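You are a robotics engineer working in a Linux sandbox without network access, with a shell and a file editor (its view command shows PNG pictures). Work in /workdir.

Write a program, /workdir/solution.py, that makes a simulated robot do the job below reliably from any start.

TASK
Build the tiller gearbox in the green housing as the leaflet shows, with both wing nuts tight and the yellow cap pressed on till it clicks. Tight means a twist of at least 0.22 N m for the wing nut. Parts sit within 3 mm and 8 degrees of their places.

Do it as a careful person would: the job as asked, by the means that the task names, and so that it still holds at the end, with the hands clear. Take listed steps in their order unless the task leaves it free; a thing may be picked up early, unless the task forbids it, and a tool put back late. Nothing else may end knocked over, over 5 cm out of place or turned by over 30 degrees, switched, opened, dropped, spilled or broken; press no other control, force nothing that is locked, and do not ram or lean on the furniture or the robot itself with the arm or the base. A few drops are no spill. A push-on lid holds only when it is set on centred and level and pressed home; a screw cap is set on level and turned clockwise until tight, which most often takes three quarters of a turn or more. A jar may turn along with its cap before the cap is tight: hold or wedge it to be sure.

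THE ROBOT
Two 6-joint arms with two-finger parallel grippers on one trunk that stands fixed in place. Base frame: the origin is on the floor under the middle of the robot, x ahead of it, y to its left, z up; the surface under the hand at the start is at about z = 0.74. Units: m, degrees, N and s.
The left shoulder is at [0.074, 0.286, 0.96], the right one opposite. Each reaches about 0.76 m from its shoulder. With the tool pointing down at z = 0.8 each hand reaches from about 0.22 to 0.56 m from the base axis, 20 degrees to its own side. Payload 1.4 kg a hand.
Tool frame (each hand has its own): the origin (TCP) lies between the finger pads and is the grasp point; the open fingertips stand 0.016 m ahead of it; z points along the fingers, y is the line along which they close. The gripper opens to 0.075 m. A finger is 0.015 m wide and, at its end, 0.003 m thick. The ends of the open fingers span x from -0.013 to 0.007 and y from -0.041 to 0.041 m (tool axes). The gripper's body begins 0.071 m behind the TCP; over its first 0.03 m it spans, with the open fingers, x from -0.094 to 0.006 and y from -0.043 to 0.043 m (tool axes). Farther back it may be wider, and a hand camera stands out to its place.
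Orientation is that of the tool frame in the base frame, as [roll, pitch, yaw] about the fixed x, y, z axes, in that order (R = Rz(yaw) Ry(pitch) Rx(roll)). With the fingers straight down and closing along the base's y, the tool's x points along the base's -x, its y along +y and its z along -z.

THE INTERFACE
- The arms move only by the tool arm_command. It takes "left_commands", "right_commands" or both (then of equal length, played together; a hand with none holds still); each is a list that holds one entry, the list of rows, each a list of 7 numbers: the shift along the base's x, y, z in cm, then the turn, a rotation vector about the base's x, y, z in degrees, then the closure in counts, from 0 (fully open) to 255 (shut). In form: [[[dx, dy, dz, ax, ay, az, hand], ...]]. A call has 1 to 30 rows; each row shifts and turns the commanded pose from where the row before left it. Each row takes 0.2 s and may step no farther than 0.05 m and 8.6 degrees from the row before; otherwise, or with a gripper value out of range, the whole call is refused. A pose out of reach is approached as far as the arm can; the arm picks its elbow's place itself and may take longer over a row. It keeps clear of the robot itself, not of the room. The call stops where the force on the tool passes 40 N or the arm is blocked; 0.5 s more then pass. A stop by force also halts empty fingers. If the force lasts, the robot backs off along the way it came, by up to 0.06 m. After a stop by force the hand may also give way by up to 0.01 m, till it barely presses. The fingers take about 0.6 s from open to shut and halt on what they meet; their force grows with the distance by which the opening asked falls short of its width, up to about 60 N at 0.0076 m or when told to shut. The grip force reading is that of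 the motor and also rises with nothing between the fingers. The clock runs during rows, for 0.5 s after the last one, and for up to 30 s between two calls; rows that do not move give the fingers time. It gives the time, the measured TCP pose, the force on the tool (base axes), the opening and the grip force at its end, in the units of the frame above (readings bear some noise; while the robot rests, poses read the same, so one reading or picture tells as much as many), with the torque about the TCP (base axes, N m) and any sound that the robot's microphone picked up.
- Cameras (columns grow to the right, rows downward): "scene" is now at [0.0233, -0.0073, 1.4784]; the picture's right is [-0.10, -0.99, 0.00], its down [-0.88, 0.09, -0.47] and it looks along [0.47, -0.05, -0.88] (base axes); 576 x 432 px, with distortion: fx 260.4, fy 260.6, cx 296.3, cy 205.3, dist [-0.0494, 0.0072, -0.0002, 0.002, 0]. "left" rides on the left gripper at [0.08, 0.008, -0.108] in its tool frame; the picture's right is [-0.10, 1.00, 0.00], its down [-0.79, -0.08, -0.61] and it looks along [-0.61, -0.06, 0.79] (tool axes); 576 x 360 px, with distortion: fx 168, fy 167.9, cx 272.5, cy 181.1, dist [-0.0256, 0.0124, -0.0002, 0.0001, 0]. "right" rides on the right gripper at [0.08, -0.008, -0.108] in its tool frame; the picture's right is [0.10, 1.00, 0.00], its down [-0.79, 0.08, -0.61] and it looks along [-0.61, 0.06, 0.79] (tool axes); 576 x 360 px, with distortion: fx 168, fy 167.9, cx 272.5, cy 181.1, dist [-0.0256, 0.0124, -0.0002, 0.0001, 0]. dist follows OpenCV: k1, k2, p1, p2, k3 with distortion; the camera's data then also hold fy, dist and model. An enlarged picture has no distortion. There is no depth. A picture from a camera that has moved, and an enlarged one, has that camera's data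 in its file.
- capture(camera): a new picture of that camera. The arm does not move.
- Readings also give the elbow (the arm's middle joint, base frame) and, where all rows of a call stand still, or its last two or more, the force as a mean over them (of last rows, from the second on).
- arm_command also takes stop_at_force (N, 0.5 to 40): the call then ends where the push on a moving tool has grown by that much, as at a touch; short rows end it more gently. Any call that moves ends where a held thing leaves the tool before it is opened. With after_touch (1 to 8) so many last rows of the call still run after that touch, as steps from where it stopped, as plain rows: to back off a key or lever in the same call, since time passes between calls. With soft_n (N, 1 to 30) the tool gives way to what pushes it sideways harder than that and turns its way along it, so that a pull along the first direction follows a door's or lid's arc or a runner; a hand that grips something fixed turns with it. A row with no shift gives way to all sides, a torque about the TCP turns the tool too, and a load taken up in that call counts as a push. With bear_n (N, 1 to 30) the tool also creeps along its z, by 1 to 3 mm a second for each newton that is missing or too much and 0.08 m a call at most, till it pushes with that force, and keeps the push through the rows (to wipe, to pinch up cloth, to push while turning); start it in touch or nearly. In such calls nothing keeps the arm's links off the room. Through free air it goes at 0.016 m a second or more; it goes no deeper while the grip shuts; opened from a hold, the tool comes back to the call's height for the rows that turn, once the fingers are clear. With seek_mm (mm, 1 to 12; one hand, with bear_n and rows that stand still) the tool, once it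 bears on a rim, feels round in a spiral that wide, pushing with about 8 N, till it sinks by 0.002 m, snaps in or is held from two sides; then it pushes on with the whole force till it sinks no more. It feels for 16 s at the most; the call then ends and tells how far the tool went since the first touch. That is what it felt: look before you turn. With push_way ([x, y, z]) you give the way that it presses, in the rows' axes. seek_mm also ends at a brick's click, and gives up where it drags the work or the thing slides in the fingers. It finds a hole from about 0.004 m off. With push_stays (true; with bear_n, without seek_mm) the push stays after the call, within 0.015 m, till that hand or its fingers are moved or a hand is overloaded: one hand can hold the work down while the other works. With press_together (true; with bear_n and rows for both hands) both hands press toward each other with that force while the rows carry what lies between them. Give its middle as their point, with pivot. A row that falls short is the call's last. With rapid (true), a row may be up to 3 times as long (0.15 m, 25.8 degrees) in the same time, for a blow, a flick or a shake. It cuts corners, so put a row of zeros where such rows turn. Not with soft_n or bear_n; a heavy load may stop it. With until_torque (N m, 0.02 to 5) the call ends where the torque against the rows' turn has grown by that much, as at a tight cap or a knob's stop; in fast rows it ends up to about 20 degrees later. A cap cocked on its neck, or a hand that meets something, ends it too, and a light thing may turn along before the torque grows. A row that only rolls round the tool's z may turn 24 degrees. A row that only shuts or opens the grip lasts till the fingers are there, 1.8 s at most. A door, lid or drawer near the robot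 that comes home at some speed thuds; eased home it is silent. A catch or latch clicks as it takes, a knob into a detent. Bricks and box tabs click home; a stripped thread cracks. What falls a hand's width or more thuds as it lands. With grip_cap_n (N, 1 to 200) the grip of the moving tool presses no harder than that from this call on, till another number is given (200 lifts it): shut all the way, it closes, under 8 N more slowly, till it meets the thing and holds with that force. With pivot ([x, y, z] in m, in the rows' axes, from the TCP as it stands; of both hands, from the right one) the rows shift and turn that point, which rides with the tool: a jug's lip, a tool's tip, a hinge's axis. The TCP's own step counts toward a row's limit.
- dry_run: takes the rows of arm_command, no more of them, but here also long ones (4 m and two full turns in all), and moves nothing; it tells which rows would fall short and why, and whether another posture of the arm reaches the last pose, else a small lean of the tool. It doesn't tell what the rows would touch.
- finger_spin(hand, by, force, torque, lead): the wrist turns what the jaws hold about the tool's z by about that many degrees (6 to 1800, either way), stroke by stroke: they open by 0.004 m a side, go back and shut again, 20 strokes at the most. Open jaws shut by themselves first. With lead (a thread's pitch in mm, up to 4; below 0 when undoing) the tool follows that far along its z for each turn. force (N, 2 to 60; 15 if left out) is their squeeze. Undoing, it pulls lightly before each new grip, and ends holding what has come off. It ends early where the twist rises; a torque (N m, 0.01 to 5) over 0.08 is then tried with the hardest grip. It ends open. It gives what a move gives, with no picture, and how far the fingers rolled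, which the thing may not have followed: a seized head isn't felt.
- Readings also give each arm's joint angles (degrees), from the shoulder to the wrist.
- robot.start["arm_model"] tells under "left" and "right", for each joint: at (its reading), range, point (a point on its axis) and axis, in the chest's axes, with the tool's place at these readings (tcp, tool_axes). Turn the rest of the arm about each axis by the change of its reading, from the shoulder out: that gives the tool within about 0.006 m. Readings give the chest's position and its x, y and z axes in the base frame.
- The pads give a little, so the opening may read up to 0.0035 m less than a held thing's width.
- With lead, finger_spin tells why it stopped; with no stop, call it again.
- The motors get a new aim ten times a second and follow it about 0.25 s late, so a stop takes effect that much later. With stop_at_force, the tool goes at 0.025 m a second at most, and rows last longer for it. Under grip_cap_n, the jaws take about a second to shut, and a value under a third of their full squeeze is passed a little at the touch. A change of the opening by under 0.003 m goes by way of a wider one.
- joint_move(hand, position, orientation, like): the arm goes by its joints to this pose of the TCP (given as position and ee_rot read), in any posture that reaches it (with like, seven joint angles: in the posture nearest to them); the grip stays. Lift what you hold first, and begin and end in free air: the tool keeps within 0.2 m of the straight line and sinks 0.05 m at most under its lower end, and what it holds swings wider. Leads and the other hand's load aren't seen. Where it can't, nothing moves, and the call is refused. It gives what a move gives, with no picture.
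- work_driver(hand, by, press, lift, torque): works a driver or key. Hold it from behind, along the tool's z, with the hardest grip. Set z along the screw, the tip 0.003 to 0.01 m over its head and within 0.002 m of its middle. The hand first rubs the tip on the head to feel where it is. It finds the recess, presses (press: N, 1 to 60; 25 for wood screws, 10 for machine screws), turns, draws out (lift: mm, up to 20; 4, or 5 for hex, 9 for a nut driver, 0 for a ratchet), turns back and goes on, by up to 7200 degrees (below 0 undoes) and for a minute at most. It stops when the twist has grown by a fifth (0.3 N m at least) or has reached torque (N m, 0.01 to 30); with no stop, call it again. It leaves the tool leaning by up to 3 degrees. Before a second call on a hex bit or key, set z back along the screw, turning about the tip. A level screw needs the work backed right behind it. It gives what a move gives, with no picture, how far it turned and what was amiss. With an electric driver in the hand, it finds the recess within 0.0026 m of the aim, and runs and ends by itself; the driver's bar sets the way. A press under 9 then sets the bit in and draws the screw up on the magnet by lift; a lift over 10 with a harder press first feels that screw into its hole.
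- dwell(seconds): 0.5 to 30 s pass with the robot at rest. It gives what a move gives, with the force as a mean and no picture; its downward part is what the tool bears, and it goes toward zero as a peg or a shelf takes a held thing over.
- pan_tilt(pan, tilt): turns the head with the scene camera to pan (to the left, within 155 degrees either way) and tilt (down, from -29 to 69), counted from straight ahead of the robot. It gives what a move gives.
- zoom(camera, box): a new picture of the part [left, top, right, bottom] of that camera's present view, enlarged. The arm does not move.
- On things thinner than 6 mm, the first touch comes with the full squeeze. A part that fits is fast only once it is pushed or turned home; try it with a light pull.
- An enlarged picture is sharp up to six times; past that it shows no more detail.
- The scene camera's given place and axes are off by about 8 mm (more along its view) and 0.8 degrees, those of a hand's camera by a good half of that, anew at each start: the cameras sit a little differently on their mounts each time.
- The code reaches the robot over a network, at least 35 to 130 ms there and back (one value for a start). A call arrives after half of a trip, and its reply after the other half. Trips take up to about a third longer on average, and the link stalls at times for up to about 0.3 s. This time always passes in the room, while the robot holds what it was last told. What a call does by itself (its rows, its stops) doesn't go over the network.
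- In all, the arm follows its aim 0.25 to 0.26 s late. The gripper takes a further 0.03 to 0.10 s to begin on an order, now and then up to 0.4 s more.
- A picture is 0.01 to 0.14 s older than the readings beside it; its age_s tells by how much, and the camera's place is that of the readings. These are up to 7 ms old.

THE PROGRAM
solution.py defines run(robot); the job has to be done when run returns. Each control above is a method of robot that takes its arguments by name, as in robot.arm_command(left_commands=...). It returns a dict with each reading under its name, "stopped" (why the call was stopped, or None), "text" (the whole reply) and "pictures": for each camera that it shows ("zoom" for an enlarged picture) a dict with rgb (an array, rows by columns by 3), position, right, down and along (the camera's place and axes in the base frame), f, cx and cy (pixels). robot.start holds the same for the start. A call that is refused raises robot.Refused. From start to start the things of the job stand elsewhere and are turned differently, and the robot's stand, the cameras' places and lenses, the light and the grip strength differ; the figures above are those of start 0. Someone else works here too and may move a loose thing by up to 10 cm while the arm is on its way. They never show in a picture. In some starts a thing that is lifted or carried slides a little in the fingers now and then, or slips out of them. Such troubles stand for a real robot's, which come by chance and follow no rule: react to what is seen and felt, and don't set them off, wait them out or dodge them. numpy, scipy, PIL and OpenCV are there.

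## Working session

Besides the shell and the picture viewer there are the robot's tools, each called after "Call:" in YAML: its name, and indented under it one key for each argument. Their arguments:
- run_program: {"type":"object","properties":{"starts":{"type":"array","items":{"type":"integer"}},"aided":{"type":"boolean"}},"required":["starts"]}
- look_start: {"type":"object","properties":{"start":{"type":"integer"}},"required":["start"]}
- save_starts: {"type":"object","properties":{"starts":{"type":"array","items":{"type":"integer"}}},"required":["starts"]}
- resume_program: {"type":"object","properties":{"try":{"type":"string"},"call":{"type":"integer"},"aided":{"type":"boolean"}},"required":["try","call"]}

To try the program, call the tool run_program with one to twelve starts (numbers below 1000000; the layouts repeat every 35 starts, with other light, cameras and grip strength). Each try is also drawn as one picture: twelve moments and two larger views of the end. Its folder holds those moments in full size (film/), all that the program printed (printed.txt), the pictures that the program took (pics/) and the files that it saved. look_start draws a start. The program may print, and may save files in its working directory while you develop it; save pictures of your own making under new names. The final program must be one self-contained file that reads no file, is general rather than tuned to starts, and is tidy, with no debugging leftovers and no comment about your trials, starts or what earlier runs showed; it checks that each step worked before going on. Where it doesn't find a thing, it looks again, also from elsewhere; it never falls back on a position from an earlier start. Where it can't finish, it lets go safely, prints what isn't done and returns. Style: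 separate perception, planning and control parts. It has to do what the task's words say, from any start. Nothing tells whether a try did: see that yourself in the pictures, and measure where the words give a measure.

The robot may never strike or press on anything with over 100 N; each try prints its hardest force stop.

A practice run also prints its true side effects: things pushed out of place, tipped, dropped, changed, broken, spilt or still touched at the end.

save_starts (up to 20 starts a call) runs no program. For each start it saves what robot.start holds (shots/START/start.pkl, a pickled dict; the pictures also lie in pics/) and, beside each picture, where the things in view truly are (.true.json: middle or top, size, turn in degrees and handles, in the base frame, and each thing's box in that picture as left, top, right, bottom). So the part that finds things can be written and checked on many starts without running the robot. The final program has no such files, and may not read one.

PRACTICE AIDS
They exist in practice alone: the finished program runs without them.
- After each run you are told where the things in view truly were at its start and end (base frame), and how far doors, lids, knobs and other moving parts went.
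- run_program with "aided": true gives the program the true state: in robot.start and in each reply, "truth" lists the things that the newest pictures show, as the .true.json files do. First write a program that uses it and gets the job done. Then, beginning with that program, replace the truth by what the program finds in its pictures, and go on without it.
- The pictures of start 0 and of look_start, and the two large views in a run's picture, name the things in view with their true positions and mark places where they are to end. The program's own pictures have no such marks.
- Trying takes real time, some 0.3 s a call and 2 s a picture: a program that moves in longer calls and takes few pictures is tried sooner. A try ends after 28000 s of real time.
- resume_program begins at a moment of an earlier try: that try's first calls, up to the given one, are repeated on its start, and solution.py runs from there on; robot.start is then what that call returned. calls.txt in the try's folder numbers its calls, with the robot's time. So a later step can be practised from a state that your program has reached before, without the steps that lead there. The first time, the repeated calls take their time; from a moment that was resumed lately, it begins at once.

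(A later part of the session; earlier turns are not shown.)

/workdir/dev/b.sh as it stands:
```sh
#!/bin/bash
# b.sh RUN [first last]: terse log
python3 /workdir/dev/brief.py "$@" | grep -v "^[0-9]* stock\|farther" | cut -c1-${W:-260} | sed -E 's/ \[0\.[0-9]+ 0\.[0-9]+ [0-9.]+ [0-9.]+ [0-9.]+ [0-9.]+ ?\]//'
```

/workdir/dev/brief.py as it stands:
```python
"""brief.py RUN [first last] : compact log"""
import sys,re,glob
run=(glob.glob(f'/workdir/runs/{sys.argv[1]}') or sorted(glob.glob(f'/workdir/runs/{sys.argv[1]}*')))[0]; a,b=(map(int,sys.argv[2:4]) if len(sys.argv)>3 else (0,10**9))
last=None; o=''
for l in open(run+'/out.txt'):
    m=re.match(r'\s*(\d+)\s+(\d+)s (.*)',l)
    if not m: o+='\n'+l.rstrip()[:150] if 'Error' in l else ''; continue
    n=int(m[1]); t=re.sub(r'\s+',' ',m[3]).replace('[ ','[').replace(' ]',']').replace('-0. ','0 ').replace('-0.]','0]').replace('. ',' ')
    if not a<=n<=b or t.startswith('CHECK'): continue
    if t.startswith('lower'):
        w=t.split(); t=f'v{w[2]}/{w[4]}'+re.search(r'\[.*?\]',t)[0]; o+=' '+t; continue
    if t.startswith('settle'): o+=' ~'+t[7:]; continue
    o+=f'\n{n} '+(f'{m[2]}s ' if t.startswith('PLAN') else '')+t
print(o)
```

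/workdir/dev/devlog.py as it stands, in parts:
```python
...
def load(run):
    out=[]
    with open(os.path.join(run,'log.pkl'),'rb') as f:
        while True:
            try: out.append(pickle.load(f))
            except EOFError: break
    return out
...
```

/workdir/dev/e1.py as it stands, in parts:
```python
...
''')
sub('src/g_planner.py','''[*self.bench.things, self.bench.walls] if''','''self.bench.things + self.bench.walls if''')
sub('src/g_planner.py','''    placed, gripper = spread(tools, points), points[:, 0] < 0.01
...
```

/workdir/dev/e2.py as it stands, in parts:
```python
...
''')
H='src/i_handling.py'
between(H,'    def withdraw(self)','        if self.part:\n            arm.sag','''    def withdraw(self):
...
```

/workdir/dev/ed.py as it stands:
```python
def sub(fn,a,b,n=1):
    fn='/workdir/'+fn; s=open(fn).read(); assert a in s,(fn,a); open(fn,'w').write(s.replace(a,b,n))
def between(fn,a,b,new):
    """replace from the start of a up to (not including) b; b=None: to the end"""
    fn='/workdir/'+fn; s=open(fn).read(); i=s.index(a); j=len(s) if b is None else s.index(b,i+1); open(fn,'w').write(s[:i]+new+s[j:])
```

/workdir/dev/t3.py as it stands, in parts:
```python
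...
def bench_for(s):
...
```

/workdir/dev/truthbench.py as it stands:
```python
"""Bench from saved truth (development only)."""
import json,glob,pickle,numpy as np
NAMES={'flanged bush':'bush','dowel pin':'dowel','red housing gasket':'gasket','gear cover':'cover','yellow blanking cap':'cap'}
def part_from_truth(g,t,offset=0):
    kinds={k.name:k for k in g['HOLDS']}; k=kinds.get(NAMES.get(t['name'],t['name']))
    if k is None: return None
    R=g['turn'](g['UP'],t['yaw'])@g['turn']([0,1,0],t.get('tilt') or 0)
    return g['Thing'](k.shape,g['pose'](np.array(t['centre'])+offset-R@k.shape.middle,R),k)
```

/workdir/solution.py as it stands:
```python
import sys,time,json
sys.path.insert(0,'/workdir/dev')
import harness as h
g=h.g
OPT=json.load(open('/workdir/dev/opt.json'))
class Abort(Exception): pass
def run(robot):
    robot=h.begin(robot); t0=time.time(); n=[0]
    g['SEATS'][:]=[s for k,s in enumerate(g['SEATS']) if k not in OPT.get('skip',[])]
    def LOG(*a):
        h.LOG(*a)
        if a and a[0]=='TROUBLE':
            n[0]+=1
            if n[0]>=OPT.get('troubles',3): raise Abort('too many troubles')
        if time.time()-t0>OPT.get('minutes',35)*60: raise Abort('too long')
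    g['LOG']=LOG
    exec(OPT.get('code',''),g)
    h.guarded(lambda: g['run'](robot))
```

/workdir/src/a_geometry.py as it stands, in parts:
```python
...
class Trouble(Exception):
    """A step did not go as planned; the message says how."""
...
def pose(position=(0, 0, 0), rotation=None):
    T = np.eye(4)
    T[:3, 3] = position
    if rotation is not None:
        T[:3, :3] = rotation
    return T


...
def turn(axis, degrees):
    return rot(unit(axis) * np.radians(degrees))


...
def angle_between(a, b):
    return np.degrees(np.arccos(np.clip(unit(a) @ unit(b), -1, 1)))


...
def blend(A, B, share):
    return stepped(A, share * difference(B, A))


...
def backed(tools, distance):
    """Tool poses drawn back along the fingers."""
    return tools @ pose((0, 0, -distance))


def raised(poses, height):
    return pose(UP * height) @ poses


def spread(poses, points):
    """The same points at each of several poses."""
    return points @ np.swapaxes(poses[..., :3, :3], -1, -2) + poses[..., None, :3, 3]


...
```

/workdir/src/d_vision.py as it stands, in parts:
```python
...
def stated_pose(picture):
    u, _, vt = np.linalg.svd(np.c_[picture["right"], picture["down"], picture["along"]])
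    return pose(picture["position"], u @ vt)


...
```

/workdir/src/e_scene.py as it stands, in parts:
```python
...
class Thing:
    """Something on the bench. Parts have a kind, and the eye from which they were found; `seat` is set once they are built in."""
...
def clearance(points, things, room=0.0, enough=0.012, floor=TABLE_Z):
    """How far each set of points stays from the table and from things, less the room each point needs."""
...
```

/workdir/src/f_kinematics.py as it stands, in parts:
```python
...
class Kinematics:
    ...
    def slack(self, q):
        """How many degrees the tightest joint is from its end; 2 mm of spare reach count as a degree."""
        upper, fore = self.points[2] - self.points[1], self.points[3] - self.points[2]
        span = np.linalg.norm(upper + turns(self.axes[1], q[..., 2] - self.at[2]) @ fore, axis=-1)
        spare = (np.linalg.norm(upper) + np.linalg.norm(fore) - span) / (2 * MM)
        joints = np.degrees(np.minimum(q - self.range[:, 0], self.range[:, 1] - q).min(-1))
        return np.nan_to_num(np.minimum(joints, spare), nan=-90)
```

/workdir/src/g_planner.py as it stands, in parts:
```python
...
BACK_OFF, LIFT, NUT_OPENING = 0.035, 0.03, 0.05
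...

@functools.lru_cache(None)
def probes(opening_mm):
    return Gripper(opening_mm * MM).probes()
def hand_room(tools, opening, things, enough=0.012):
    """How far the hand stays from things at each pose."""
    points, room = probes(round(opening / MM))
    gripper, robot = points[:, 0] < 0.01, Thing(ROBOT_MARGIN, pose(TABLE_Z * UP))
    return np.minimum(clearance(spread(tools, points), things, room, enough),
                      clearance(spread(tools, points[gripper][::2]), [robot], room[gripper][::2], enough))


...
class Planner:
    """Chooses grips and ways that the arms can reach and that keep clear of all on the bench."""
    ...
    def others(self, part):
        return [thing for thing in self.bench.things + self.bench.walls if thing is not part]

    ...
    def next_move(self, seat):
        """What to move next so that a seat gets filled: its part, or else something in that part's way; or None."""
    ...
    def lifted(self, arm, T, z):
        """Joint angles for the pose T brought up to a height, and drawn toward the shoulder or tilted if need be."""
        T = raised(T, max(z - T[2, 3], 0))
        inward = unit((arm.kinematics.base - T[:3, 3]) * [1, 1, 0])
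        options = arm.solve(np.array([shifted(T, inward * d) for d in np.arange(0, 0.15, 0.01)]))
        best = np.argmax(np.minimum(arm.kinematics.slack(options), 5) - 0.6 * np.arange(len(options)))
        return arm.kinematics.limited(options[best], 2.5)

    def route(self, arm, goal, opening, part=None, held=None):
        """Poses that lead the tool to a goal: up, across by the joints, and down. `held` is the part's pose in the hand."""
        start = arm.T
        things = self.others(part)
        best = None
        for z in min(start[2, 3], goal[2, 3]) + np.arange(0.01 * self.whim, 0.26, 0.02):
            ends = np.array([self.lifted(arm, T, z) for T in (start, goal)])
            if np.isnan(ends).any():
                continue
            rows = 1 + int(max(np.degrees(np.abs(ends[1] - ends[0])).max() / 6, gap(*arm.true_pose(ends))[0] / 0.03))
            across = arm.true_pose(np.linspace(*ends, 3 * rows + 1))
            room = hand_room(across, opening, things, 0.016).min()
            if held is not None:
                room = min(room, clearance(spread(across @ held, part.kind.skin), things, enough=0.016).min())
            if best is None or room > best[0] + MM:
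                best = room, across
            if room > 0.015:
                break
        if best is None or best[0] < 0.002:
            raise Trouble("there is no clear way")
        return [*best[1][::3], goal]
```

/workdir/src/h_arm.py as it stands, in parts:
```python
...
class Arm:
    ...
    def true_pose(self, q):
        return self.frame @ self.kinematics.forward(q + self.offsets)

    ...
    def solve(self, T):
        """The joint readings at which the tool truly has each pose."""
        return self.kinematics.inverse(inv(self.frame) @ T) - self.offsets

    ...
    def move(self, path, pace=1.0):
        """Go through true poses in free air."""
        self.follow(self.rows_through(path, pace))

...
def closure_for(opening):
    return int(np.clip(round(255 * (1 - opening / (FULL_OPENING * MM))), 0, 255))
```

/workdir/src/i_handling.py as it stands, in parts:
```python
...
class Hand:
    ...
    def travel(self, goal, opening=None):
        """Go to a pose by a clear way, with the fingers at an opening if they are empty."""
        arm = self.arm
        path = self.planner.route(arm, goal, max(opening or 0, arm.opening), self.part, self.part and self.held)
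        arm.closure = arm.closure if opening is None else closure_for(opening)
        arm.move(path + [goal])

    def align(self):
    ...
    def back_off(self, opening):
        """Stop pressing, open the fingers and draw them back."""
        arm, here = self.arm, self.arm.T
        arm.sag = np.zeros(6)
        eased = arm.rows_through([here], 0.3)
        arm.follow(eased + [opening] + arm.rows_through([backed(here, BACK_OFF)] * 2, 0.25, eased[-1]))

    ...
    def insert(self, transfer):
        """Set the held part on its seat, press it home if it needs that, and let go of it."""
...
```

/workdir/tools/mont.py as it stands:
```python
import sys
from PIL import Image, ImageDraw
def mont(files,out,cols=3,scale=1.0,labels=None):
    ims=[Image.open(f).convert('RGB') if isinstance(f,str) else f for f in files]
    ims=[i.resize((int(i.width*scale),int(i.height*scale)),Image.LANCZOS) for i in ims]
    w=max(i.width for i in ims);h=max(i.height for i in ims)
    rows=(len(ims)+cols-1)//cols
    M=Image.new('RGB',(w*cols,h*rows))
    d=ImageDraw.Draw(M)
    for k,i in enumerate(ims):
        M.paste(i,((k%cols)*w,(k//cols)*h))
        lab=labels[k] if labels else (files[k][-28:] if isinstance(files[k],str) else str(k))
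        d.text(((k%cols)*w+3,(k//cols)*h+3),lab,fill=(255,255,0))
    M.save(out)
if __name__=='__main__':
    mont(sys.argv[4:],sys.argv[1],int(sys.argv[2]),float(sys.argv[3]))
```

```bash
cd /workdir; python3 - <<'E'
import sys; sys.path.insert(0,'dev')
from devlog import load
import numpy as np
for n,name,kw,r,dt in load('runs/040_start19'):
    if 305<=n<=322 and name=='arm_command':
        rows=np.array(kw['left_commands'][0]); print(n,len(rows),rows[:,:6].sum(0).round(1),r['left_position'],r['left_joint angles'],r['left_ft_force'])
E
sed -n '/ 302 .*PLAN/,/ 323 /p' runs/040_start19/out.txt | cut -c1-160; dev/b.sh 040_start19 0 295 | cut -c1-170 | grep -v "held\|fix 0\|find" | head -70
```

```text
305 12 [ 0.4 -0.5 -3.5 -0.5  1.2 -0.5] [0.5344, 0.0313, 0.764] [32.8, 76.7, 0.0, 30.2, 71.3, 85.9, -100.3] [-0.3, 0.5, 0.8]
306 1 [0. 0. 0. 0. 0. 0.] [0.5351, 0.0307, 0.7648] [32.8, 77.7, 0.0, 28.1, 72.4, 85.9, -100.2] [1.7, -0.5, 1.0]
307 4 [ 0.1 -0.   3.1  0.1 -0.   0.1] [0.5385, 0.0285, 0.7803] [32.8, 80.9, 0.0, 18.1, 78.8, 85.9, -100.3] [-2.7, 1.9, -0.7]
308 1 [-0.3  0.2  0.6  0.2  0.3  0. ] [0.5461, 0.0235, 0.8046] [32.8, 77.6, 0.0, 19.6, 77.6, 85.8, -100.3] [-4.2, 2.1, -0.5]
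310 30 [-16.7   8.    6.3   5.2   2.  174.6] [0.3623, 0.1114, 0.8608] [26.5, 27.0, 0.0, 98.4, 55.2, 92.3, 67.6] [-1.7, 0.4, -0.6]
311 8 [-0.6  1.5 -1.6  0.9 -2.  37.4] [0.3572, 0.1262, 0.8481] [25.1, 20.3, 0.0, 111.1, 49.3, 93.8, 103.7] [-0.4, -0.4, 0.1]
314 9 [-0.7 -0.  -0.8  1.6  0.3 -0.2] [0.3513, 0.1256, 0.8388] [26.3, 20.9, 0.0, 112.4, 48.3, 95.2, 105.0] [0.1, -0.6, -0.1]
315 8 [ 0.9 -0.3  0.  -0.3 -0.9  0.2] [0.3608, 0.123, 0.839] [26.0, 22.0, 0.0, 110.7, 48.0, 95.3, 104.8] [0.1, -0.9, 0.2]
316 8 [ 0.5 -0.2  0.2 -0.3 -0.6  0. ] [0.3659, 0.1203, 0.841] [26.0, 22.2, 0.0, 109.9, 47.8, 95.2, 105.0] [-0.5, 0.2, -1.2]
317 8 [ 0.2 -0.1  0.1 -0.  -0.2 -0. ] [0.3673, 0.12, 0.8418] [26.1, 22.2, 0.0, 109.7, 47.7, 95.4, 104.9] [0.1, 0.4, -0.6]
320 6 [ 0.2 -0.1 -0.7 -0.1 -1.2 -1.2] [0.3709, 0.1188, 0.8375] [26.1, 22.3, 0.0, 110.8, 45.0, 95.7, 104.2] [-0.9, -0.3, 1.6]
321 6 [ 0.  -0.  -0.7 -0.   0.  -0. ] [0.3718, 0.1196, 0.8371] [26.0, 22.3, 0.0, 110.9, 44.8, 95.7, 104.1] [2.5, -0.9, 4.5]
322 17 [  -0.3    0.8    0.5    6.    -2.7 -186.9] [0.3669, 0.1256, 0.837] [33.9, 24.0, 0.0, 108.2, 44.4, 84.6, -74.9] [-0.5, -1.6, 2.4]
 302  597s PLAN left wing nut left cost 4.4 wing nut [0.527 0.031 0.75 ] lean 4 
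 304  606s find wing nut 0.59 271 [ 4.8 -2.4  0.8 -0.5  1.2 -0.4]
 305  607s settle [-0.8  0.1 -0.6]
 306  608s gripped 14.5 of 16.0
 309  612s held wing nut 0.51 196 [-1.7 -0.   0.8  0.4 -1.5 -1.6]
 309  612s    farther 1.5 doubted 0.27
 312  621s held wing nut 0.49 183 [-0.8 -0.2  1.3 -0.1  2.1 -0.4]
 312  621s    farther 1.8 doubted 0.57
 313  629s fix 0.58 615 [-5.8 -1.7  0.7 -1.1  0.3  0.3] [0.26 0.26 0.63 0.36 0.31 0.25]
 314  635s settle [20.  -7.5  3.7]
 315  637s settle [10.2 -4.8  3.7]
 316  639s settle [ 4.9 -1.9  1.9]
 317  641s settle [ 3.4 -1.6  1.1]
 318  642s held wing nut 0.50 180 [-0.6  0.   1.1 -0.7  0.3 -1. ]
 318  642s    farther 1.2 doubted 0.70
 319  644s fix 0.58 527 [ 1.2 -1.7  1.2 -0.8 -0.7 -0.1] [0.28 0.28 0.67 0.37 0.31 0.27]
 320  646s lower left 6.5 level 4.3 [ 0.8 -1.1] [-0.9 -0.3  1.6]
 321  648s lower left 6.1 level -2.7 [-0.1 -1.9] [ 2.5 -0.9  4.5]
 322  651s swing to 187: 187 turned 0 w 14.4 [0.9 0.1 1.3] [-0.5 -1.6  2.4] [0.07 0.17 0.04]
 323  653s pull: rose 1.0 [ 0.7 -0.5 -6.6]

3 calibrate 0.85 [2.1 -8.1 4.2]
6 calibrate 0.91 [6.3 1.9 -12.6]
13 housing [0.367 0.026 0.74] -90.3 leaflet 0.69 [0.068 0.288 0.132] 3
38 scanned [0.437 0.095 0.75] ['wing nut']
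47 confirm wing nut [0.528 0.023 0.754] t137 0.39 0.28
47 scanned [0.436 -0.045 0.75] ['wing nut']
51 scanned [0.185 0.05 0.75] []
51 167s PLAN input bush left cost 0.7 bush [0.255 0.022 0.751] lean 0 
55 gripped 24.0 of 25.6
67 sounded -0.7 -> -0.6
68 grope 3 [-1.6 1 -12.4] [-0.2 0.4 1.4]
69 grope 4.5 [-1.3 0.5 -12.5] [-0.5 -0.4 1.3]
70 grope 6 [3.1 -1.5 -4.5] [0 -0.9 -1.2] v0.8/-2.5[-0.3 0.8] v0.5/-9.5[-0.5 1.3]
75 check 0.68 294 [0.8 0.3 0.4 0 -0.1 0]
75 211s PLAN middle bush right cost 0.7 bush [0.529 -0.165 0.751] lean 1 
82 gripped 24.4 of 25.6
100 check 0.72 293 [-0.6 1.2 -0.1 -0.3 0.3 0]
100 247s PLAN output bush right cost 1.2 bush [0.515 -0.05 0.751] lean 6 
105 gripped 24.7 of 25.6
122 check 0.73 295 [0.3 -0.3 -0.4 -0.1 -0.5 0]
122 277s PLAN input pinion left cost 0.7 input pinion [0.512 0.117 0.781] lean 1 
130 gripped 11.1 of 11.9
143 grope 3 [-0.8 0.5 -16.4] [0.1 0.5 1.3]
144 grope 4.5 [-1.4 0.6 -16.1] [-1.8 1.4 0.6]
145 grope 6 [2.9 -1.4 -8.6] [-0.8 -0.9 -0.4] v4.6/1.6[-0.9 0.7] v-1.8/-5.4[-0.5 1.]
149 check 0.68 231 [0.9 0.1 -0.8 -0.1 0.1 29.4]
149 324s PLAN double gear right cost 0.7 double gear [0.293 -0.21 0.782] lean 1 
155 gripped 11.3 of 11.9
173 check 0.77 381 [0.5 0.1 0 -0.1 -0.1 12.]
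173 small wheel [0.56, 0.56, 0.56, 0.23, 0.56, 0.56] 244
173 355s PLAN output gear right cost 0.7 output gear [0.414 -0.336 0.794] lean 0 
177 gripped 11.5 of 11.9
195 check 0.63 405 [-0.1 0.3 -1.3 0.2 0.5 0.]
195 386s PLAN far dowel right cost 0.7 dowel [0.422 -0.143 0.761] lean 1 
200 gripped 8.5 of 10.0
217 check 0.55 99 [0.7 0.4 0.4 -0.7 -1.3 0]
217 421s PLAN near dowel left cost 1.3 dowel [0.204 -0.08 0.752] lean 15 
227 gripped 8.5 of 10.0
240 grope 3 [-2.3 0.3 -4.2] [-0.1 0.4 1.7]
241 grope 4.5 [-0.7 -0.3 -4.2] [-1 1.9 1.2]
242 grope 6 [0 -0.2 -4.2] [-1.6 1.3 1.7]
243 grope 7.5 [2.4 -1.5 -3.6] [-2.7 -0.4 1.1]
246 check 0.67 114 [0.4 0.4 1.5 1 -0.2 0.]
246 476s PLAN gasket left cost 1.0 gasket [0.249 0.326 0.758] lean 0 
252 gripped 7.8 of 8.9
258 witness 0.77 0.73 437 [0 0 0.2] [-0.1 0 -0.1 -0.3 -0.1 0] ~[-1.8 0.6 -2.3 -1.5 0.6 -3.7] ~[1.2 -1 1.1 1.1 -1 1.6] ~[-0.2 0.5 0.7 -0.2 0.5 0.9]
264 witness 0.77 0.73 439 [-0.1 0 0.2] [-0.9 0.2 -0.6 -0.2 0.4 0] v32.8/29.1[-0.7 0.7] v31.0/22.1[-1.8 1.4]
267 grope 3 [3.4 -1.6 -24.1] [-0.1 -0.6 -0.3] v18.6/17.1[0 0.8] v12.5/10.1[-1.1 0.5] v4.9/3.1[-0.5 1.3] v4.0/-3.9[-1.4 0.7]
273 check 0.75 266 [0.2 0.1 -0.9 0 -0.1 0.1]
273 520s PLAN cover left cost 0.7 cover [0.441 0.301 0.762] lean 1 
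279 gripped 26.6 of 27.6
286 witness 0.68 0.63 671 [0 0.1 0.1] [-0.5 0.6 -0.5 -0.5 0.1 -0.5] ~[1 1.6 -1.1 1.1 1.6 -2.9] ~[-0.2 -0.1 0.2 -0.1 -0.1 -0.2]
291 witness 0.68 0.63 656 [0 0.1 0.1] [-0.7 -0.3 -0.5 -0.4 0.2 -0.3] v41.9/38.8[-1.3 0.6] v40.2/31.8[-2.5 1.6]
294 grope 3 [-0.8 2.2 -39.7] [0.2 -1 -0.7]
295 grope 4.5 [4.3 -1.8 -31.5] [-3 3.3 -3.2]
```

```bash
cd /workdir; python3 - <<'E'
import sys; sys.path.insert(0,'dev')
from ed import *
between('src/g_planner.py','    def route(self',None,'''    def route(self, arm, goal, opening, part=None, held=None):
        """Poses that lead the tool to a goal: out, up, across by the joints, down and in. `held` is the part's pose in the hand."""
        start, end = (way_out(T, opening) for T in (arm.T, goal))
        things = self.others(part)
        best = None
        for z in min(start[2, 3], end[2, 3]) + np.arange(0.01 * self.whim, 0.26, 0.02):
            ends = np.array([self.lifted(arm, T, z) for T in (start, end)])
            if np.isnan(ends).any():
                continue
            rows = 1 + int(max(np.degrees(np.abs(ends[1] - ends[0])).max() / 6, gap(*arm.true_pose(ends))[0] / 0.03))
            across = arm.true_pose(np.linspace(*ends, 3 * rows + 1))
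            room = hand_room(across, opening, things, 0.016).min()
            if held is not None:
                room = min(room, clearance(spread(across @ held, part.kind.skin), things, enough=0.016).min())
            if best is None or room > best[0] + MM:
                best = room, across
            if room > 0.015:
                break
        if best is None or best[0] < 0.002:
            raise Trouble("there is no clear way")
        return [start] * (gap(start, arm.T)[0] > MM) + [*best[1][::3], end] + [goal] * (end is not goal)
''')
sub('src/g_planner.py','''@functools.lru_cache(None)
def own_costs(''','''def way_out(T, opening):
    """A pose, drawn back along the fingers as far as is needed for the hand to rise past the robot's plate."""
    for out in [T] + [backed(T, back) for back in np.arange(0.015, 0.15, 0.015)]:
        if hand_room(np.array([raised(out, z) for z in np.arange(0.02, 0.15, 0.01)]), opening, []).min() > 0.006:
            return out
    return T


@functools.lru_cache(None)
def own_costs(''')
sub('src/i_handling.py','''        arm.closure = arm.closure if opening is None else closure_for(opening)
''','''        arm.closure = arm.closure if opening is None else closure_for(opening)
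        arm.sag = arm.sag.clip(-0.01, 0.01)
''')
sub('src/i_handling.py','''            arm.sag = np.zeros(6)
            arm.move([arm.true_pose(self.planner.lifted(arm, arm.T, min(arm.T[2, 3] + 0.05, TABLE_Z + 0.16)))], 0.25)''','''            arm.sag, out = np.zeros(6), way_out(arm.T, arm.opening)
            arm.move([out, arm.true_pose(self.planner.lifted(arm, out, min(arm.T[2, 3] + 0.05, TABLE_Z + 0.16)))], 0.25)''')
E
cat > dev/t17.py <<'E'
from t3 import *
b,arms=bench_for(19); pl=Planner(b,arms)
for x in (0.173,0.163,0.155):
  b.parts=[p for p in b.parts if p.kind is not NUT and p.kind is not BUSH and p.kind is not DOWEL]
  part=Thing(NUT.shape,pose((x,0.042,0.74),turn(UP,-145)),NUT); b.parts.append(part)
  t=pl.next_move(SEATS[11])
  if not t: print(x,'NONE'); continue
  goal=backed(part.T@t.grip,BACK_OFF); path=pl.route(t.arm,goal,0.034)
  print(x,t.cost,t.arm.side,t.seat and t.seat.name,goal[:3,3],[p[:3,3].round(3).tolist() for p in path[-3:]])
  print([round(hand_room(np.array([blend(a,c,s) for s in np.linspace(0,1,12)]),0.034,[]).min()*1e3,1) for a,c in zip(path[-4:],path[-3:])])
E
python3 dev/t17.py; sed -n 1,30p dev/t3.py
```

```text
import harness as h, time, pickle, json
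from harness import g
globals().update({k:v for k,v in g.items() if not k.startswith('__')})
import truthbench
import sys,vis,os
class FakeRobot: pass
def bench_for(s):
    r=FakeRobot(); r.start=pickle.load(open(f'/workdir/shots/{s}/start.pkl','rb'))
    arms=[Arm(r,x) for x in ('left','right')]
    truth=json.load(open(f'/workdir/shots/{s}/pics/000_scene.true.json'))['things']
    fn=f'/workdir/shots/{s}/housing.npy'
    if not os.path.exists(fn):
        p=dict(r.start['pictures']['scene']); Km=np.array([[p['f'],0,p['cx']],[0,p['f'],p['cy']],[0,0,1]])
        rgb=cv2.undistort(p['rgb'],Km,np.array(p['dist'])); p['rgb']=cv2.resize(rgb,None,fx=2,fy=2,interpolation=cv2.INTER_CUBIC); p['f']*=2; p['cx']=p['cx']*2+0.5; p['cy']=p['cy']*2+0.5
        v=View(p); fit=locate(v,HOUSING,[pose((0.43,0.03,TABLE_Z),turn(UP,a-90)) for a in (-4,0,4)],0.2,freedom((10,10,0.1),(0.1,0.1,2)),normal=UP)
        off=np.median([v.on_level((np.array(t['box'][:2])+t['box'][2:])+0.5-1,t['centre'][2])-t['centre'] for t in truth if 'box' in t and t['name'] in ('flanged bush','wing nut','dowel pin','yellow blanking cap')],axis=0)
        print('housing',fit.score,fit.T[:3,3],off); np.save(fn,pose(np.r_[fit.T[:2,3]-off[:2],TABLE_Z],turn(UP,-90)))
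    H=np.load(fn); b=Bench(H)
    b.fixed+=[Thing(BOARD,H@pose((0.2855,-0.015,0))),Thing(RACK,H@pose((-0.3005,-0.119,0))),Thing(ROBOT,pose((0,0,TABLE_Z))),Thing(LEAFLET,H@pose((0,0.22,0))@pose(rotation=turn([1,0,0],62))@pose((0,0.148,0)))]
    b.parts=[p for p in (truthbench.part_from_truth(g,t) for t in truth) if p]
    return b,arms
def test(s,seats=SEATS):
    b,arms=bench_for(s); pl=Planner(b,arms); o=[]; t0=time.time()
    for seat in SEATS:
        for _ in range(4):
            mine=[p for p in b.loose if p.kind is seat.kind]
            if not mine: break
            if seat not in seats: p=max(mine,key=lambda p:p.middle[0]); p.T,p.seat=b.housing.T@seat.T,seat; break
            t1=time.time()
            t=pl.next_move(seat)Traceback (most recent call last):
  File "/workdir/dev/t17.py", line 8, in <module>
    goal=backed(part.T@t.grip,BACK_OFF); path=pl.route(t.arm,goal,0.034)
                                              ~~~~~~~~^^^^^^^^^^^^^^^^^^
  File "/workdir/src/g_planner.py", line 263, in route
    return [start] * (gap(start, arm.T)[0] > MM) + [*best[1][::3], end] + [goal] * (end is not goal)
           ~~~~~~~~^~~~~~~~~~~~~~~~~~~~~~~~~~~~~
TypeError: can't multiply sequence by non-int of type 'numpy.bool'
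```

```bash
cd /workdir; python3 - <<'E'
import sys; sys.path.insert(0,'dev')
from ed import *
sub('src/g_planner.py','''        start, end = (way_out(T, opening) for T in (arm.T, goal))
        things = self.others(part)
''','''        here, things = arm.T, self.others(part)
        start, end = way_out(here, opening), way_out(goal, opening)
''')
sub('src/g_planner.py','''        return [start] * (gap(start, arm.T)[0] > MM) + [*best[1][::3], end] + [goal] * (end is not goal)''','''        return [start] * (start is not here) + [*best[1][::3], end] + [goal] * (end is not goal)''')
E
python3 dev/t17.py; cat dev/build.py
```

```text
0.173 8.85031348289565 left None [0.189 0.048 0.791] [[0.201, 0.052, 0.818], [0.201, 0.052, 0.818], [0.189, 0.048, 0.791]]
[np.float64(12.0), np.float64(12.0), np.float64(11.5)]
0.163 10.580415791991236 left None [0.186 0.05  0.787] [[0.202, 0.056, 0.912], [0.202, 0.056, 0.812], [0.186, 0.05, 0.787]]
[np.float64(12.0), np.float64(11.0), np.float64(12.0)]
0.155 14.580415791991236 left None [0.18  0.044 0.787] [[0.197, 0.046, 0.912], [0.197, 0.046, 0.812], [0.18, 0.044, 0.787]]
[np.float64(12.0), np.float64(8.9), np.float64(12.0)]
"""Build the self-contained solution from src: build.py [OUT]"""
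import sys,re,ast; sys.path.insert(0,'/workdir/dev')
import vis
lines=[l for l in vis.source().splitlines(True) if 'LOG(' not in l]
text=''.join(lines)
text=re.sub(r'except Trouble as trouble:\n(\s+)if not tries_left',r'except Trouble:\n\1if not tries_left',text)
ast.parse(text); assert 'LOG' not in text
open(sys.argv[1] if len(sys.argv)>1 else '/workdir/solution.py','w').write(text); print(len(lines),'lines')
```

```bash
cd /workdir; head -c 1500 runs/040_start19/calls.txt; echo; ls runs/040_start19/pics | wc -l; ls runs/040_start19/pics | head -8; ls runs/040_start19/my | wc -l; python3 - <<'E'
import sys; sys.path.insert(0,'dev')
from devlog import load
import collections
c=collections.Counter(); n=collections.Counter()
for k,name,kw,r,dt in load('runs/040_start19'): c[name]+=dt; n[name]+=1
print(c,n)
E
tail -3 runs/040_start19/out.txt | cut -c1-100; grep -n "Traceback" runs/040_start19/out.txt | head -2; ls -l --time-style=full-iso runs/040_start19/my | sed -n '2p;$p'; df -h /workdir | tail -1
```

```text
1 3.2 s arm_command
2 4.3 s dwell
3 4.3 s zoom
4 7.5 s arm_command
5 8.5 s dwell
6 8.6 s zoom
7 10.1 s pan_tilt
8 10.1 s capture
9 10.2 s zoom
10 11.3 s zoom
11 11.7 s zoom
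12 11.8 s zoom
13 12.6 s zoom
14 13.3 s zoom
15 13.4 s zoom
16 21.9 s zoom
17 22.0 s zoom
18 22.1 s zoom
19 22.2 s zoom
20 22.4 s zoom
21 22.5 s zoom
22 22.6 s zoom
23 22.7 s zoom
24 22.9 s zoom
25 23.0 s zoom
26 23.1 s zoom
27 23.3 s zoom
28 23.4 s zoom
29 23.5 s zoom
30 23.7 s zoom
31 57.8 s arm_command
32 57.9 s zoom
33 62.7 s arm_command
34 62.8 s zoom
35 66.1 s arm_command
36 66.2 s zoom
37 72.8 s arm_command
38 72.9 s zoom
39 92.9 s arm_command
40 97.5 s arm_command
41 97.5 s zoom
42 102.2 s arm_command
43 102.4 s zoom
44 107.4 s arm_command
45 107.5 s zoom
46 110.8 s arm_command
47 110.9 s zoom
48 126.0 s arm_command
49 128.0 s arm_command
50 132.0 s arm_command
51 132.1 s zoom
52 140.8 s arm_command
53 140.9 s zoom
54 144.3 s arm_command
55 145.3 s arm_command
56 146.6 s arm_command
57 146.7 s zoom
58 149.2 s arm_command
59 149.2 s zoom
60 149.4 s zoom
61 151.8 s arm_command
62 154.0 s arm_command
63 156.2 s arm_command
64 156.3 s zoom
65 156.5 s zoom
66 158.6 s arm_command
67 160.3 s arm_command
68 165.2 s arm_command
69 170.0 s arm_command
70 174.9 s arm_command
71 176.6 s arm_command
72 178.4 s arm_command
73 180.4 s arm_command
74 180.5 s zoom
75 180.9 s zoom
76 188.9 s arm_command
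77 190.1 s arm_command
78 196.7 s arm_command
79 198.7 s arm_command
80 198.7 s zoom
81 202.2 s arm_command
82 203
400
000_left.json
000_left.png
000_right.json
000_right.png
000_scene.json
000_scene.png
003_zoom.json
003_zoom.png
200
Counter({'arm_command': 495.5214653015137, 'zoom': 170.32956624031067, 'capture': 1.0277550220489502, 'dwell': 1.0000519752502441, 'pan_tilt': 0.6001174449920654, 'start': 0}) Counter({'arm_command': 244, 'zoom': 196, 'dwell': 2, 'start': 1, 'pan_tilt': 1, 'capture': 1})
                                    ^^^^^^^^^^^^^^^^^^^^^^^^^^^^^^^^
<run_path>.Abort: too many troubles

337: 444 1107s Traceback (most recent call last):
361:Traceback (most recent call last):
-rw-r--r-- 1 agent agent 306547 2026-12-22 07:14:45.028262902 +0000 0000_left.png
-rw-r--r-- 1 agent agent 299163 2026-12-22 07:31:54.392298378 +0000 0443_scene.png
/dev/vda        252G  4.3G   77G   6% /
```

```bash
cd /workdir; python3 dev/build.py; cp -r src keep/src_041
```

```text
2444 lines
```

Call:
run_program:
  starts: [19]

```text
start 19: the program ran to its end; ended at 326 s after 161 calls; force stops 0; side effects: none; picture: runs/041_start19/film.png
truly, at the start (base frame, m): flanged bush middle [0.259, 0.025, 0.751], turned 152.0 degrees; flanged bush middle [0.518, -0.044, 0.751], turned 152.0 degrees; flanged bush middle [0.532, -0.159, 0.751], turned 111.0 degrees; input pinion middle [0.514, 0.123, 0.78], turned -3.0 degrees; double gear middle [0.297, -0.206, 0.781], turned 116.0 degrees; output gear middle [0.419, -0.331, 0.793], turned 47.0 degrees; dowel pin middle [0.427, -0.138, 0.761], turned 55.0 degrees; dowel pin middle [0.208, -0.077, 0.752], turned -59.0 degrees; red housing gasket middle [0.25, 0.33, 0.758], turned -90.0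 degrees; gear cover middle [0.443, 0.306, 0.761], turned -63.0 degrees; wing nut middle [0.173, 0.044, 0.749], turned -145.0 degrees; wing nut middle [0.53, 0.037, 0.749], turned 57.0 degrees; yellow blanking cap middle [0.31, -0.321, 0.754], turned -180.0 degrees; gearbox leaflet middle [0.679, -0.039, 0.873], turned -90.0 degrees
truly, at the end (base frame, m): 
At the input bush: the arm was stopped: stopped in row 8 (left hand): the held thing left the tool; the commanded pose is now the measured one.
At the output bush: the fingers missed the bush.
While getting clear: the arm fell short of a pose.
While getting clear: the arm fell short of a pose.
While getting clear: the arm fell short of a pose.
At the output bush: the arm fell short of a pose.
While getting clear: the arm fell short of a pose.
While getting clear: the arm fell short of a pose.
While getting clear: the arm fell short of a pose.
At the output bush: the arm fell short of a pose.
While getting clear: the arm fell short of a pose.
While getting clear: the arm fell short of a pose.
While getting clear: the arm fell short of a pose.
At the output bush: the arm fell short of a pose.
While getting clear: the arm fell short of a pose.
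While getting clear: the arm fell short of a pose.
While getting clear: the arm fell short of a pose.
At the output bush: the arm fell short of a pose.
While getting clear: the arm fell short of a pose.
While getting clear: the arm fell short of a pose.
While getting clear: the arm fell short of a pose.
At the output bush: the arm fell short of a pose.
While getting clear: the arm fell short of a pose.
While getting clear: the arm fell short of a pose.
While getting clear: the arm fell short of a pose.
At the output bush: the arm fell short of a pose.
While getting clear: the arm fell short of a pose.
While getting clear: the arm fell short of a pose.
While getting clear: the arm fell short of a pose.
At the output bush: the arm fell short of a pose.
While getting clear: the arm fell short of a pose.
While getting clear: the arm fell short of a pose.
While getting clear: the arm fell short of a pose.
While getting clear: the arm fell short of a pose.
While getting clear: the arm fell short of a pose.
While getting clear: the arm fell short of a pose.
Not done: output bush, input pinion, double gear, output gear, far dowel, near dowel, gasket, cover, left wing nut, right wing nut, cap
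```

```bash
cd /workdir; sed -n '85,161p' runs/041_start19/calls.txt | awk '{printf "%s:%s:%s ",$1,$2,substr($4,1,1)}'; ls runs/041_start19/pics/*.png | tail -14 | xargs -n1 basename | tr '\n' ' '; ls runs/041_start19/film; cat runs/041_start19/pics/003_zoom.json
```

```text
85:184.1:z 86:187.4:a 87:187.4:z 88:187.6:z 89:189.9:a 90:190.0:z 91:190.1:z 92:192.1:a 93:193.9:a 94:195.7:a 95:197.8:a 96:197.9:z 97:198.1:z 98:211.2:a 99:211.2:z 100:212.2:a 101:212.3:z 102:215.2:a 103:217.3:a 104:218.8:a 105:220.3:a 106:220.4:z 107:222.9:a 108:222.9:z 109:223.1:z 110:225.5:a 111:227.7:a 112:227.7:z 113:227.9:z 114:229.9:a 115:231.7:a 116:233.4:a 117:235.4:a 118:235.4:z 119:235.7:z 120:272.3:a 121:274.6:a 122:279.3:a 123:279.4:z 124:282.5:a 125:284.6:a 126:285.6:a 127:287.7:a 128:289.1:a 129:290.3:a 130:291.5:a 131:292.3:a 132:293.5:a 133:294.7:a 134:295.8:a 135:296.7:a 136:297.9:a 137:299.0:a 138:300.2:a 139:301.0:a 140:302.2:a 141:303.4:a 142:304.5:a 143:305.4:a 144:306.6:a 145:307.8:a 146:308.9:a 147:309.8:a 148:310.9:a 149:312.1:a 150:313.3:a 151:314.1:a 152:315.3:a 153:316.5:a 154:317.7:a 155:318.5:a 156:319.7:a 157:320.9:a 158:322.0:a 159:323.2:a 160:324.4:a 161:325.5:a 106_zoom.png 107_zoom.png 113_zoom.png 114_zoom.png 117_zoom.png 119_zoom.png 124_zoom.png 127_zoom.png 128_zoom.png 131_zoom.png 132_zoom.png 138_zoom.png 139_zoom.png 144_zoom.png 00_0s.png
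01_10s.png
02_57s.png
03_80s.png
04_95s.png
05_119s.png
06_134s.png
07_187s.png
08_211s.png
09_235s.png
10_303s.png
11_326s.png
{"position": [0.1339, 0.3643, 1.1141], "right": [-0.5325, 0.8462, 0.0235], "down": [0.5244, 0.3079, 0.7938], "along": [0.6645, 0.435, -0.6077], "f": 540.6, "cx": 285.0, "cy": 194.8, "age_s": 0.046}
```

View /workdir/runs/041_start19/film.png

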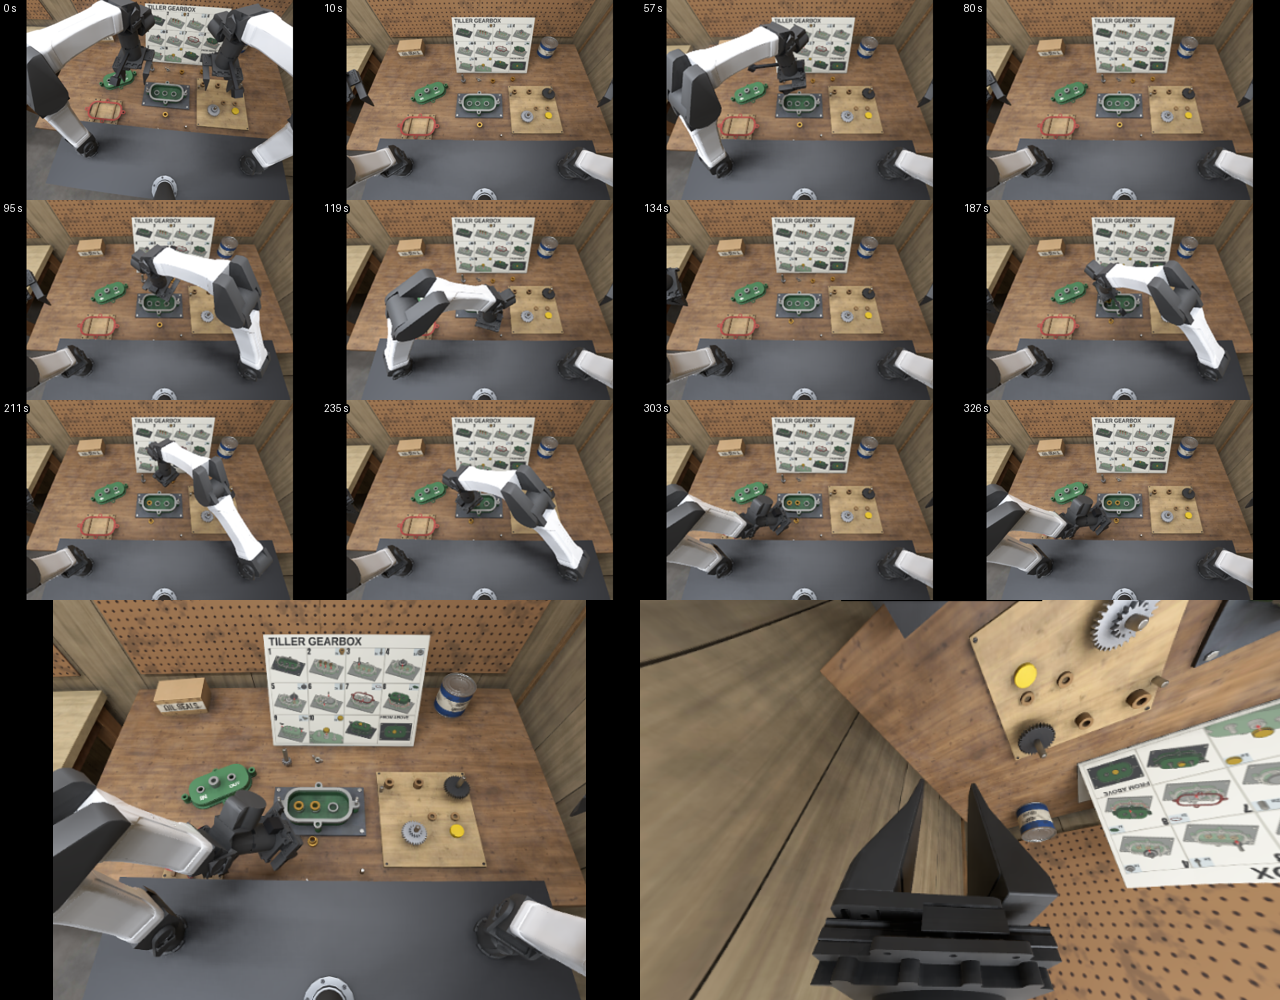

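```bash
cd /workdir; cat src/f_kinematics.py; cat > dev/t17.py <<'E'
from t3 import *
b,arms=bench_for(19); pl=Planner(b,arms); arm=arms[0]
p=json.load(open('/workdir/runs/041_start19/pics/144_zoom.json')); p={k:np.array(v) for k,v in p.items()}
T=stated_pose(p)@inv(arm.stated_mount); print(T, 'lean',angle_between(T[:3,2],-UP))
q=arm.solve(T); print(np.degrees(q),arm.kinematics.slack(q))
arm.joints,arm.read=q,T
b.parts=[p for p in b.parts if p.kind is not BUSH]
print('out',way_out(T,0.04)[:3,3],hand_room(np.array([raised(T,z) for z in np.arange(0.02,0.15,0.01)]),0.04,[]))
for w in (0,2,6):
  pl.whim=w
  path=pl.route(arm,arm.home,0.04)
  for P in path[:5]: print(w,P[:3,3],np.degrees(arm.solve(P)).round(0))
E
python3 dev/t17.py; rm -f view/*; cd runs/041_start19/pics; python3 /workdir/tools/mont.py /workdir/view/a.png 2 1 144_zoom.png ../film/11_326s.png
```

```text
# ======================================================================================
# Planning: the arm's joints
# ======================================================================================

def turns(axis, radians):
    """Rotation matrices about one axis for an array of angles."""
    K = np.cross(np.eye(3), axis)
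    a = np.asarray(radians)[..., None, None]
    return np.eye(3) + np.sin(a) * K + (1 - np.cos(a)) * K @ K


def signed_angle(axis, a, b):
    """The angle in radians about an axis that brings a nearest to b."""
    return np.arctan2(np.cross(a, b) @ axis, (a * b).sum(-1) - (a @ axis) * (b @ axis))


def undone(R, v):
    return np.einsum("...ji,...j->...i", R, v)


class Kinematics:
    """One arm: a turning base, three parallel hinges, and two wrist joints whose axes cross."""

    JOINTS = [0, 1, 3, 4, 5, 6]

    def __init__(self, model, chest):
        self.at = np.radians(model["at"])[self.JOINTS]
        self.range = np.radians(model["range"])[self.JOINTS]
        self.points = np.array(model["point"])[self.JOINTS] + chest
        self.axes = np.array([unit(model["axis"][k]) for k in self.JOINTS])
        u, _, vt = np.linalg.svd(np.array(model["tool_axes"]).T)
        self.tool = pose(np.array(model["tcp"]) + chest, u @ vt)
        self.base = self.points[0]
        self.wrist = self.points[5] + self.axes[5] * ((self.points[4] - self.points[5]) @ self.axes[5])

    def forward(self, q):
        """The tool's pose for each set of joint angles."""
        q = np.asarray(q)
        T = self.tool
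        for k in range(5, -1, -1):
            step = np.zeros(q.shape[:-1] + (4, 4))
            step[..., :3, :3] = turns(self.axes[k], q[..., k] - self.at[k])
            step[..., :3, 3], step[..., 3, 3] = self.points[k] - step[..., :3, :3] @ self.points[k], 1
            T = step @ T
        return T

    def jacobian(self, q, point):
        """How a point that rides with the tool shifts and turns with each joint."""
        T = self.forward(q)
        return np.array([difference(moved @ inv(T) @ pose(point), pose(point))
                         for moved in self.forward(q + 1e-4 * np.eye(6))]).T / 1e-4

    def inverse(self, T):
        """Joint angles for each pose, with the elbow up; NaN where the arm is too short."""
        T, hinge = np.asarray(T), self.axes[1]
        R = T[..., :3, :3] @ self.tool[:3, :3].T
        wrist = T[..., :3, 3] + R @ (self.wrist - self.tool[:3, 3]) - self.base
        first = signed_angle(self.axes[0], self.wrist - self.base, wrist)
        base_turn = turns(self.axes[0], first)
        wrist, R = undone(base_turn, wrist) + self.base, np.swapaxes(base_turn, -1, -2) @ R
        forward = np.sign(self.axes[5] @ self.tool[:3, 2]) * self.axes[5]
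        pitch = signed_angle(hinge, forward, R @ forward)
        pitch_turn = turns(hinge, pitch)
        R = np.swapaxes(pitch_turn, -1, -2) @ R
        fifth = signed_angle(self.axes[4], forward, R @ forward)
        sixth = signed_angle(self.axes[5], self.axes[4], undone(turns(self.axes[4], fifth), R @ self.axes[4]))
        span = wrist - pitch_turn @ (self.wrist - self.points[3]) - self.points[1]
        upper, fore = self.points[2] - self.points[1], self.points[3] - self.points[2]
        bent = signed_angle(hinge, upper, fore)
        cosine = ((span ** 2).sum(-1) - upper @ upper - fore @ fore) / (2 * np.linalg.norm(upper) * np.linalg.norm(fore))
        elbow = np.sign(bent) * np.arccos(np.where(np.abs(cosine) <= 1, cosine, np.nan)) - bent
        shoulder = signed_angle(hinge, upper + turns(hinge, elbow) @ fore, span)
        q = np.stack([first, shoulder, elbow, pitch - shoulder - elbow, fifth, sixth], -1) + self.at
        middle = self.range.mean(1)
        return middle + wrap(q - middle, 2 * np.pi)

    def limited(self, q, margin):
        """Joint angles kept some degrees within their ranges."""
        return np.clip(q, self.range[:, 0] + np.radians(margin), self.range[:, 1] - np.radians(margin))

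    def slack(self, q):
        """How many degrees the tightest joint is from its end; 2 mm of spare reach count as a degree."""
        upper, fore = self.points[2] - self.points[1], self.points[3] - self.points[2]
        span = np.linalg.norm(upper + turns(self.axes[1], q[..., 2] - self.at[2]) @ fore, axis=-1)
        spare = (np.linalg.norm(upper) + np.linalg.norm(fore) - span) / (2 * MM)
        joints = np.degrees(np.minimum(q - self.range[:, 0], self.range[:, 1] - q).min(-1))
        return np.nan_to_num(np.minimum(joints, spare), nan=-90)
[[-0.397  0.832  0.387  0.264]
 [ 0.545  0.553 -0.63   0.091]
 [-0.739 -0.039 -0.673  0.797]
 [ 0.     0.     0.     1.   ]] lean 47.712666445824375
[ 39.206   5.844 163.857 -35.762  75.89  -10.195] 11.142787794857735
out [0.264 0.091 0.797] [0.012 0.012 0.012 0.012 0.012 0.012 0.012 0.012 0.012 0.012 0.012 0.012 0.012]
0 [0.264 0.091 0.917] [ 39. -24. 148.   9.  76. -10.]
0 [0.284 0.116 0.923] [ 33. -23. 145.  15.  77.  -9.]
0 [0.3   0.144 0.929] [ 27. -23. 142.  20.  78.  -9.]
0 [0.312 0.174 0.936] [ 21. -23. 139.  25.  79.  -8.]
0 [0.32  0.204 0.943] [ 15. -22. 136.  30.  80.  -7.]
2 [0.264 0.091 0.917] [ 39. -24. 148.   9.  76. -10.]
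2 [0.284 0.116 0.923] [ 33. -23. 145.  15.  77.  -9.]
2 [0.3   0.144 0.929] [ 27. -23. 142.  20.  78.  -9.]
2 [0.312 0.174 0.936] [ 21. -23. 139.  25.  79.  -8.]
2 [0.32  0.204 0.943] [ 15. -22. 136.  30.  80.  -7.]
6 [0.264 0.091 0.917] [ 39. -24. 148.   9.  76. -10.]
6 [0.284 0.116 0.923] [ 33. -23. 145.  15.  77.  -9.]
6 [0.3   0.144 0.929] [ 27. -23. 142.  20.  78.  -9.]
6 [0.312 0.174 0.936] [ 21. -23. 139.  25.  79.  -8.]
6 [0.32  0.204 0.943] [ 15. -22. 136.  30.  80.  -7.]
```

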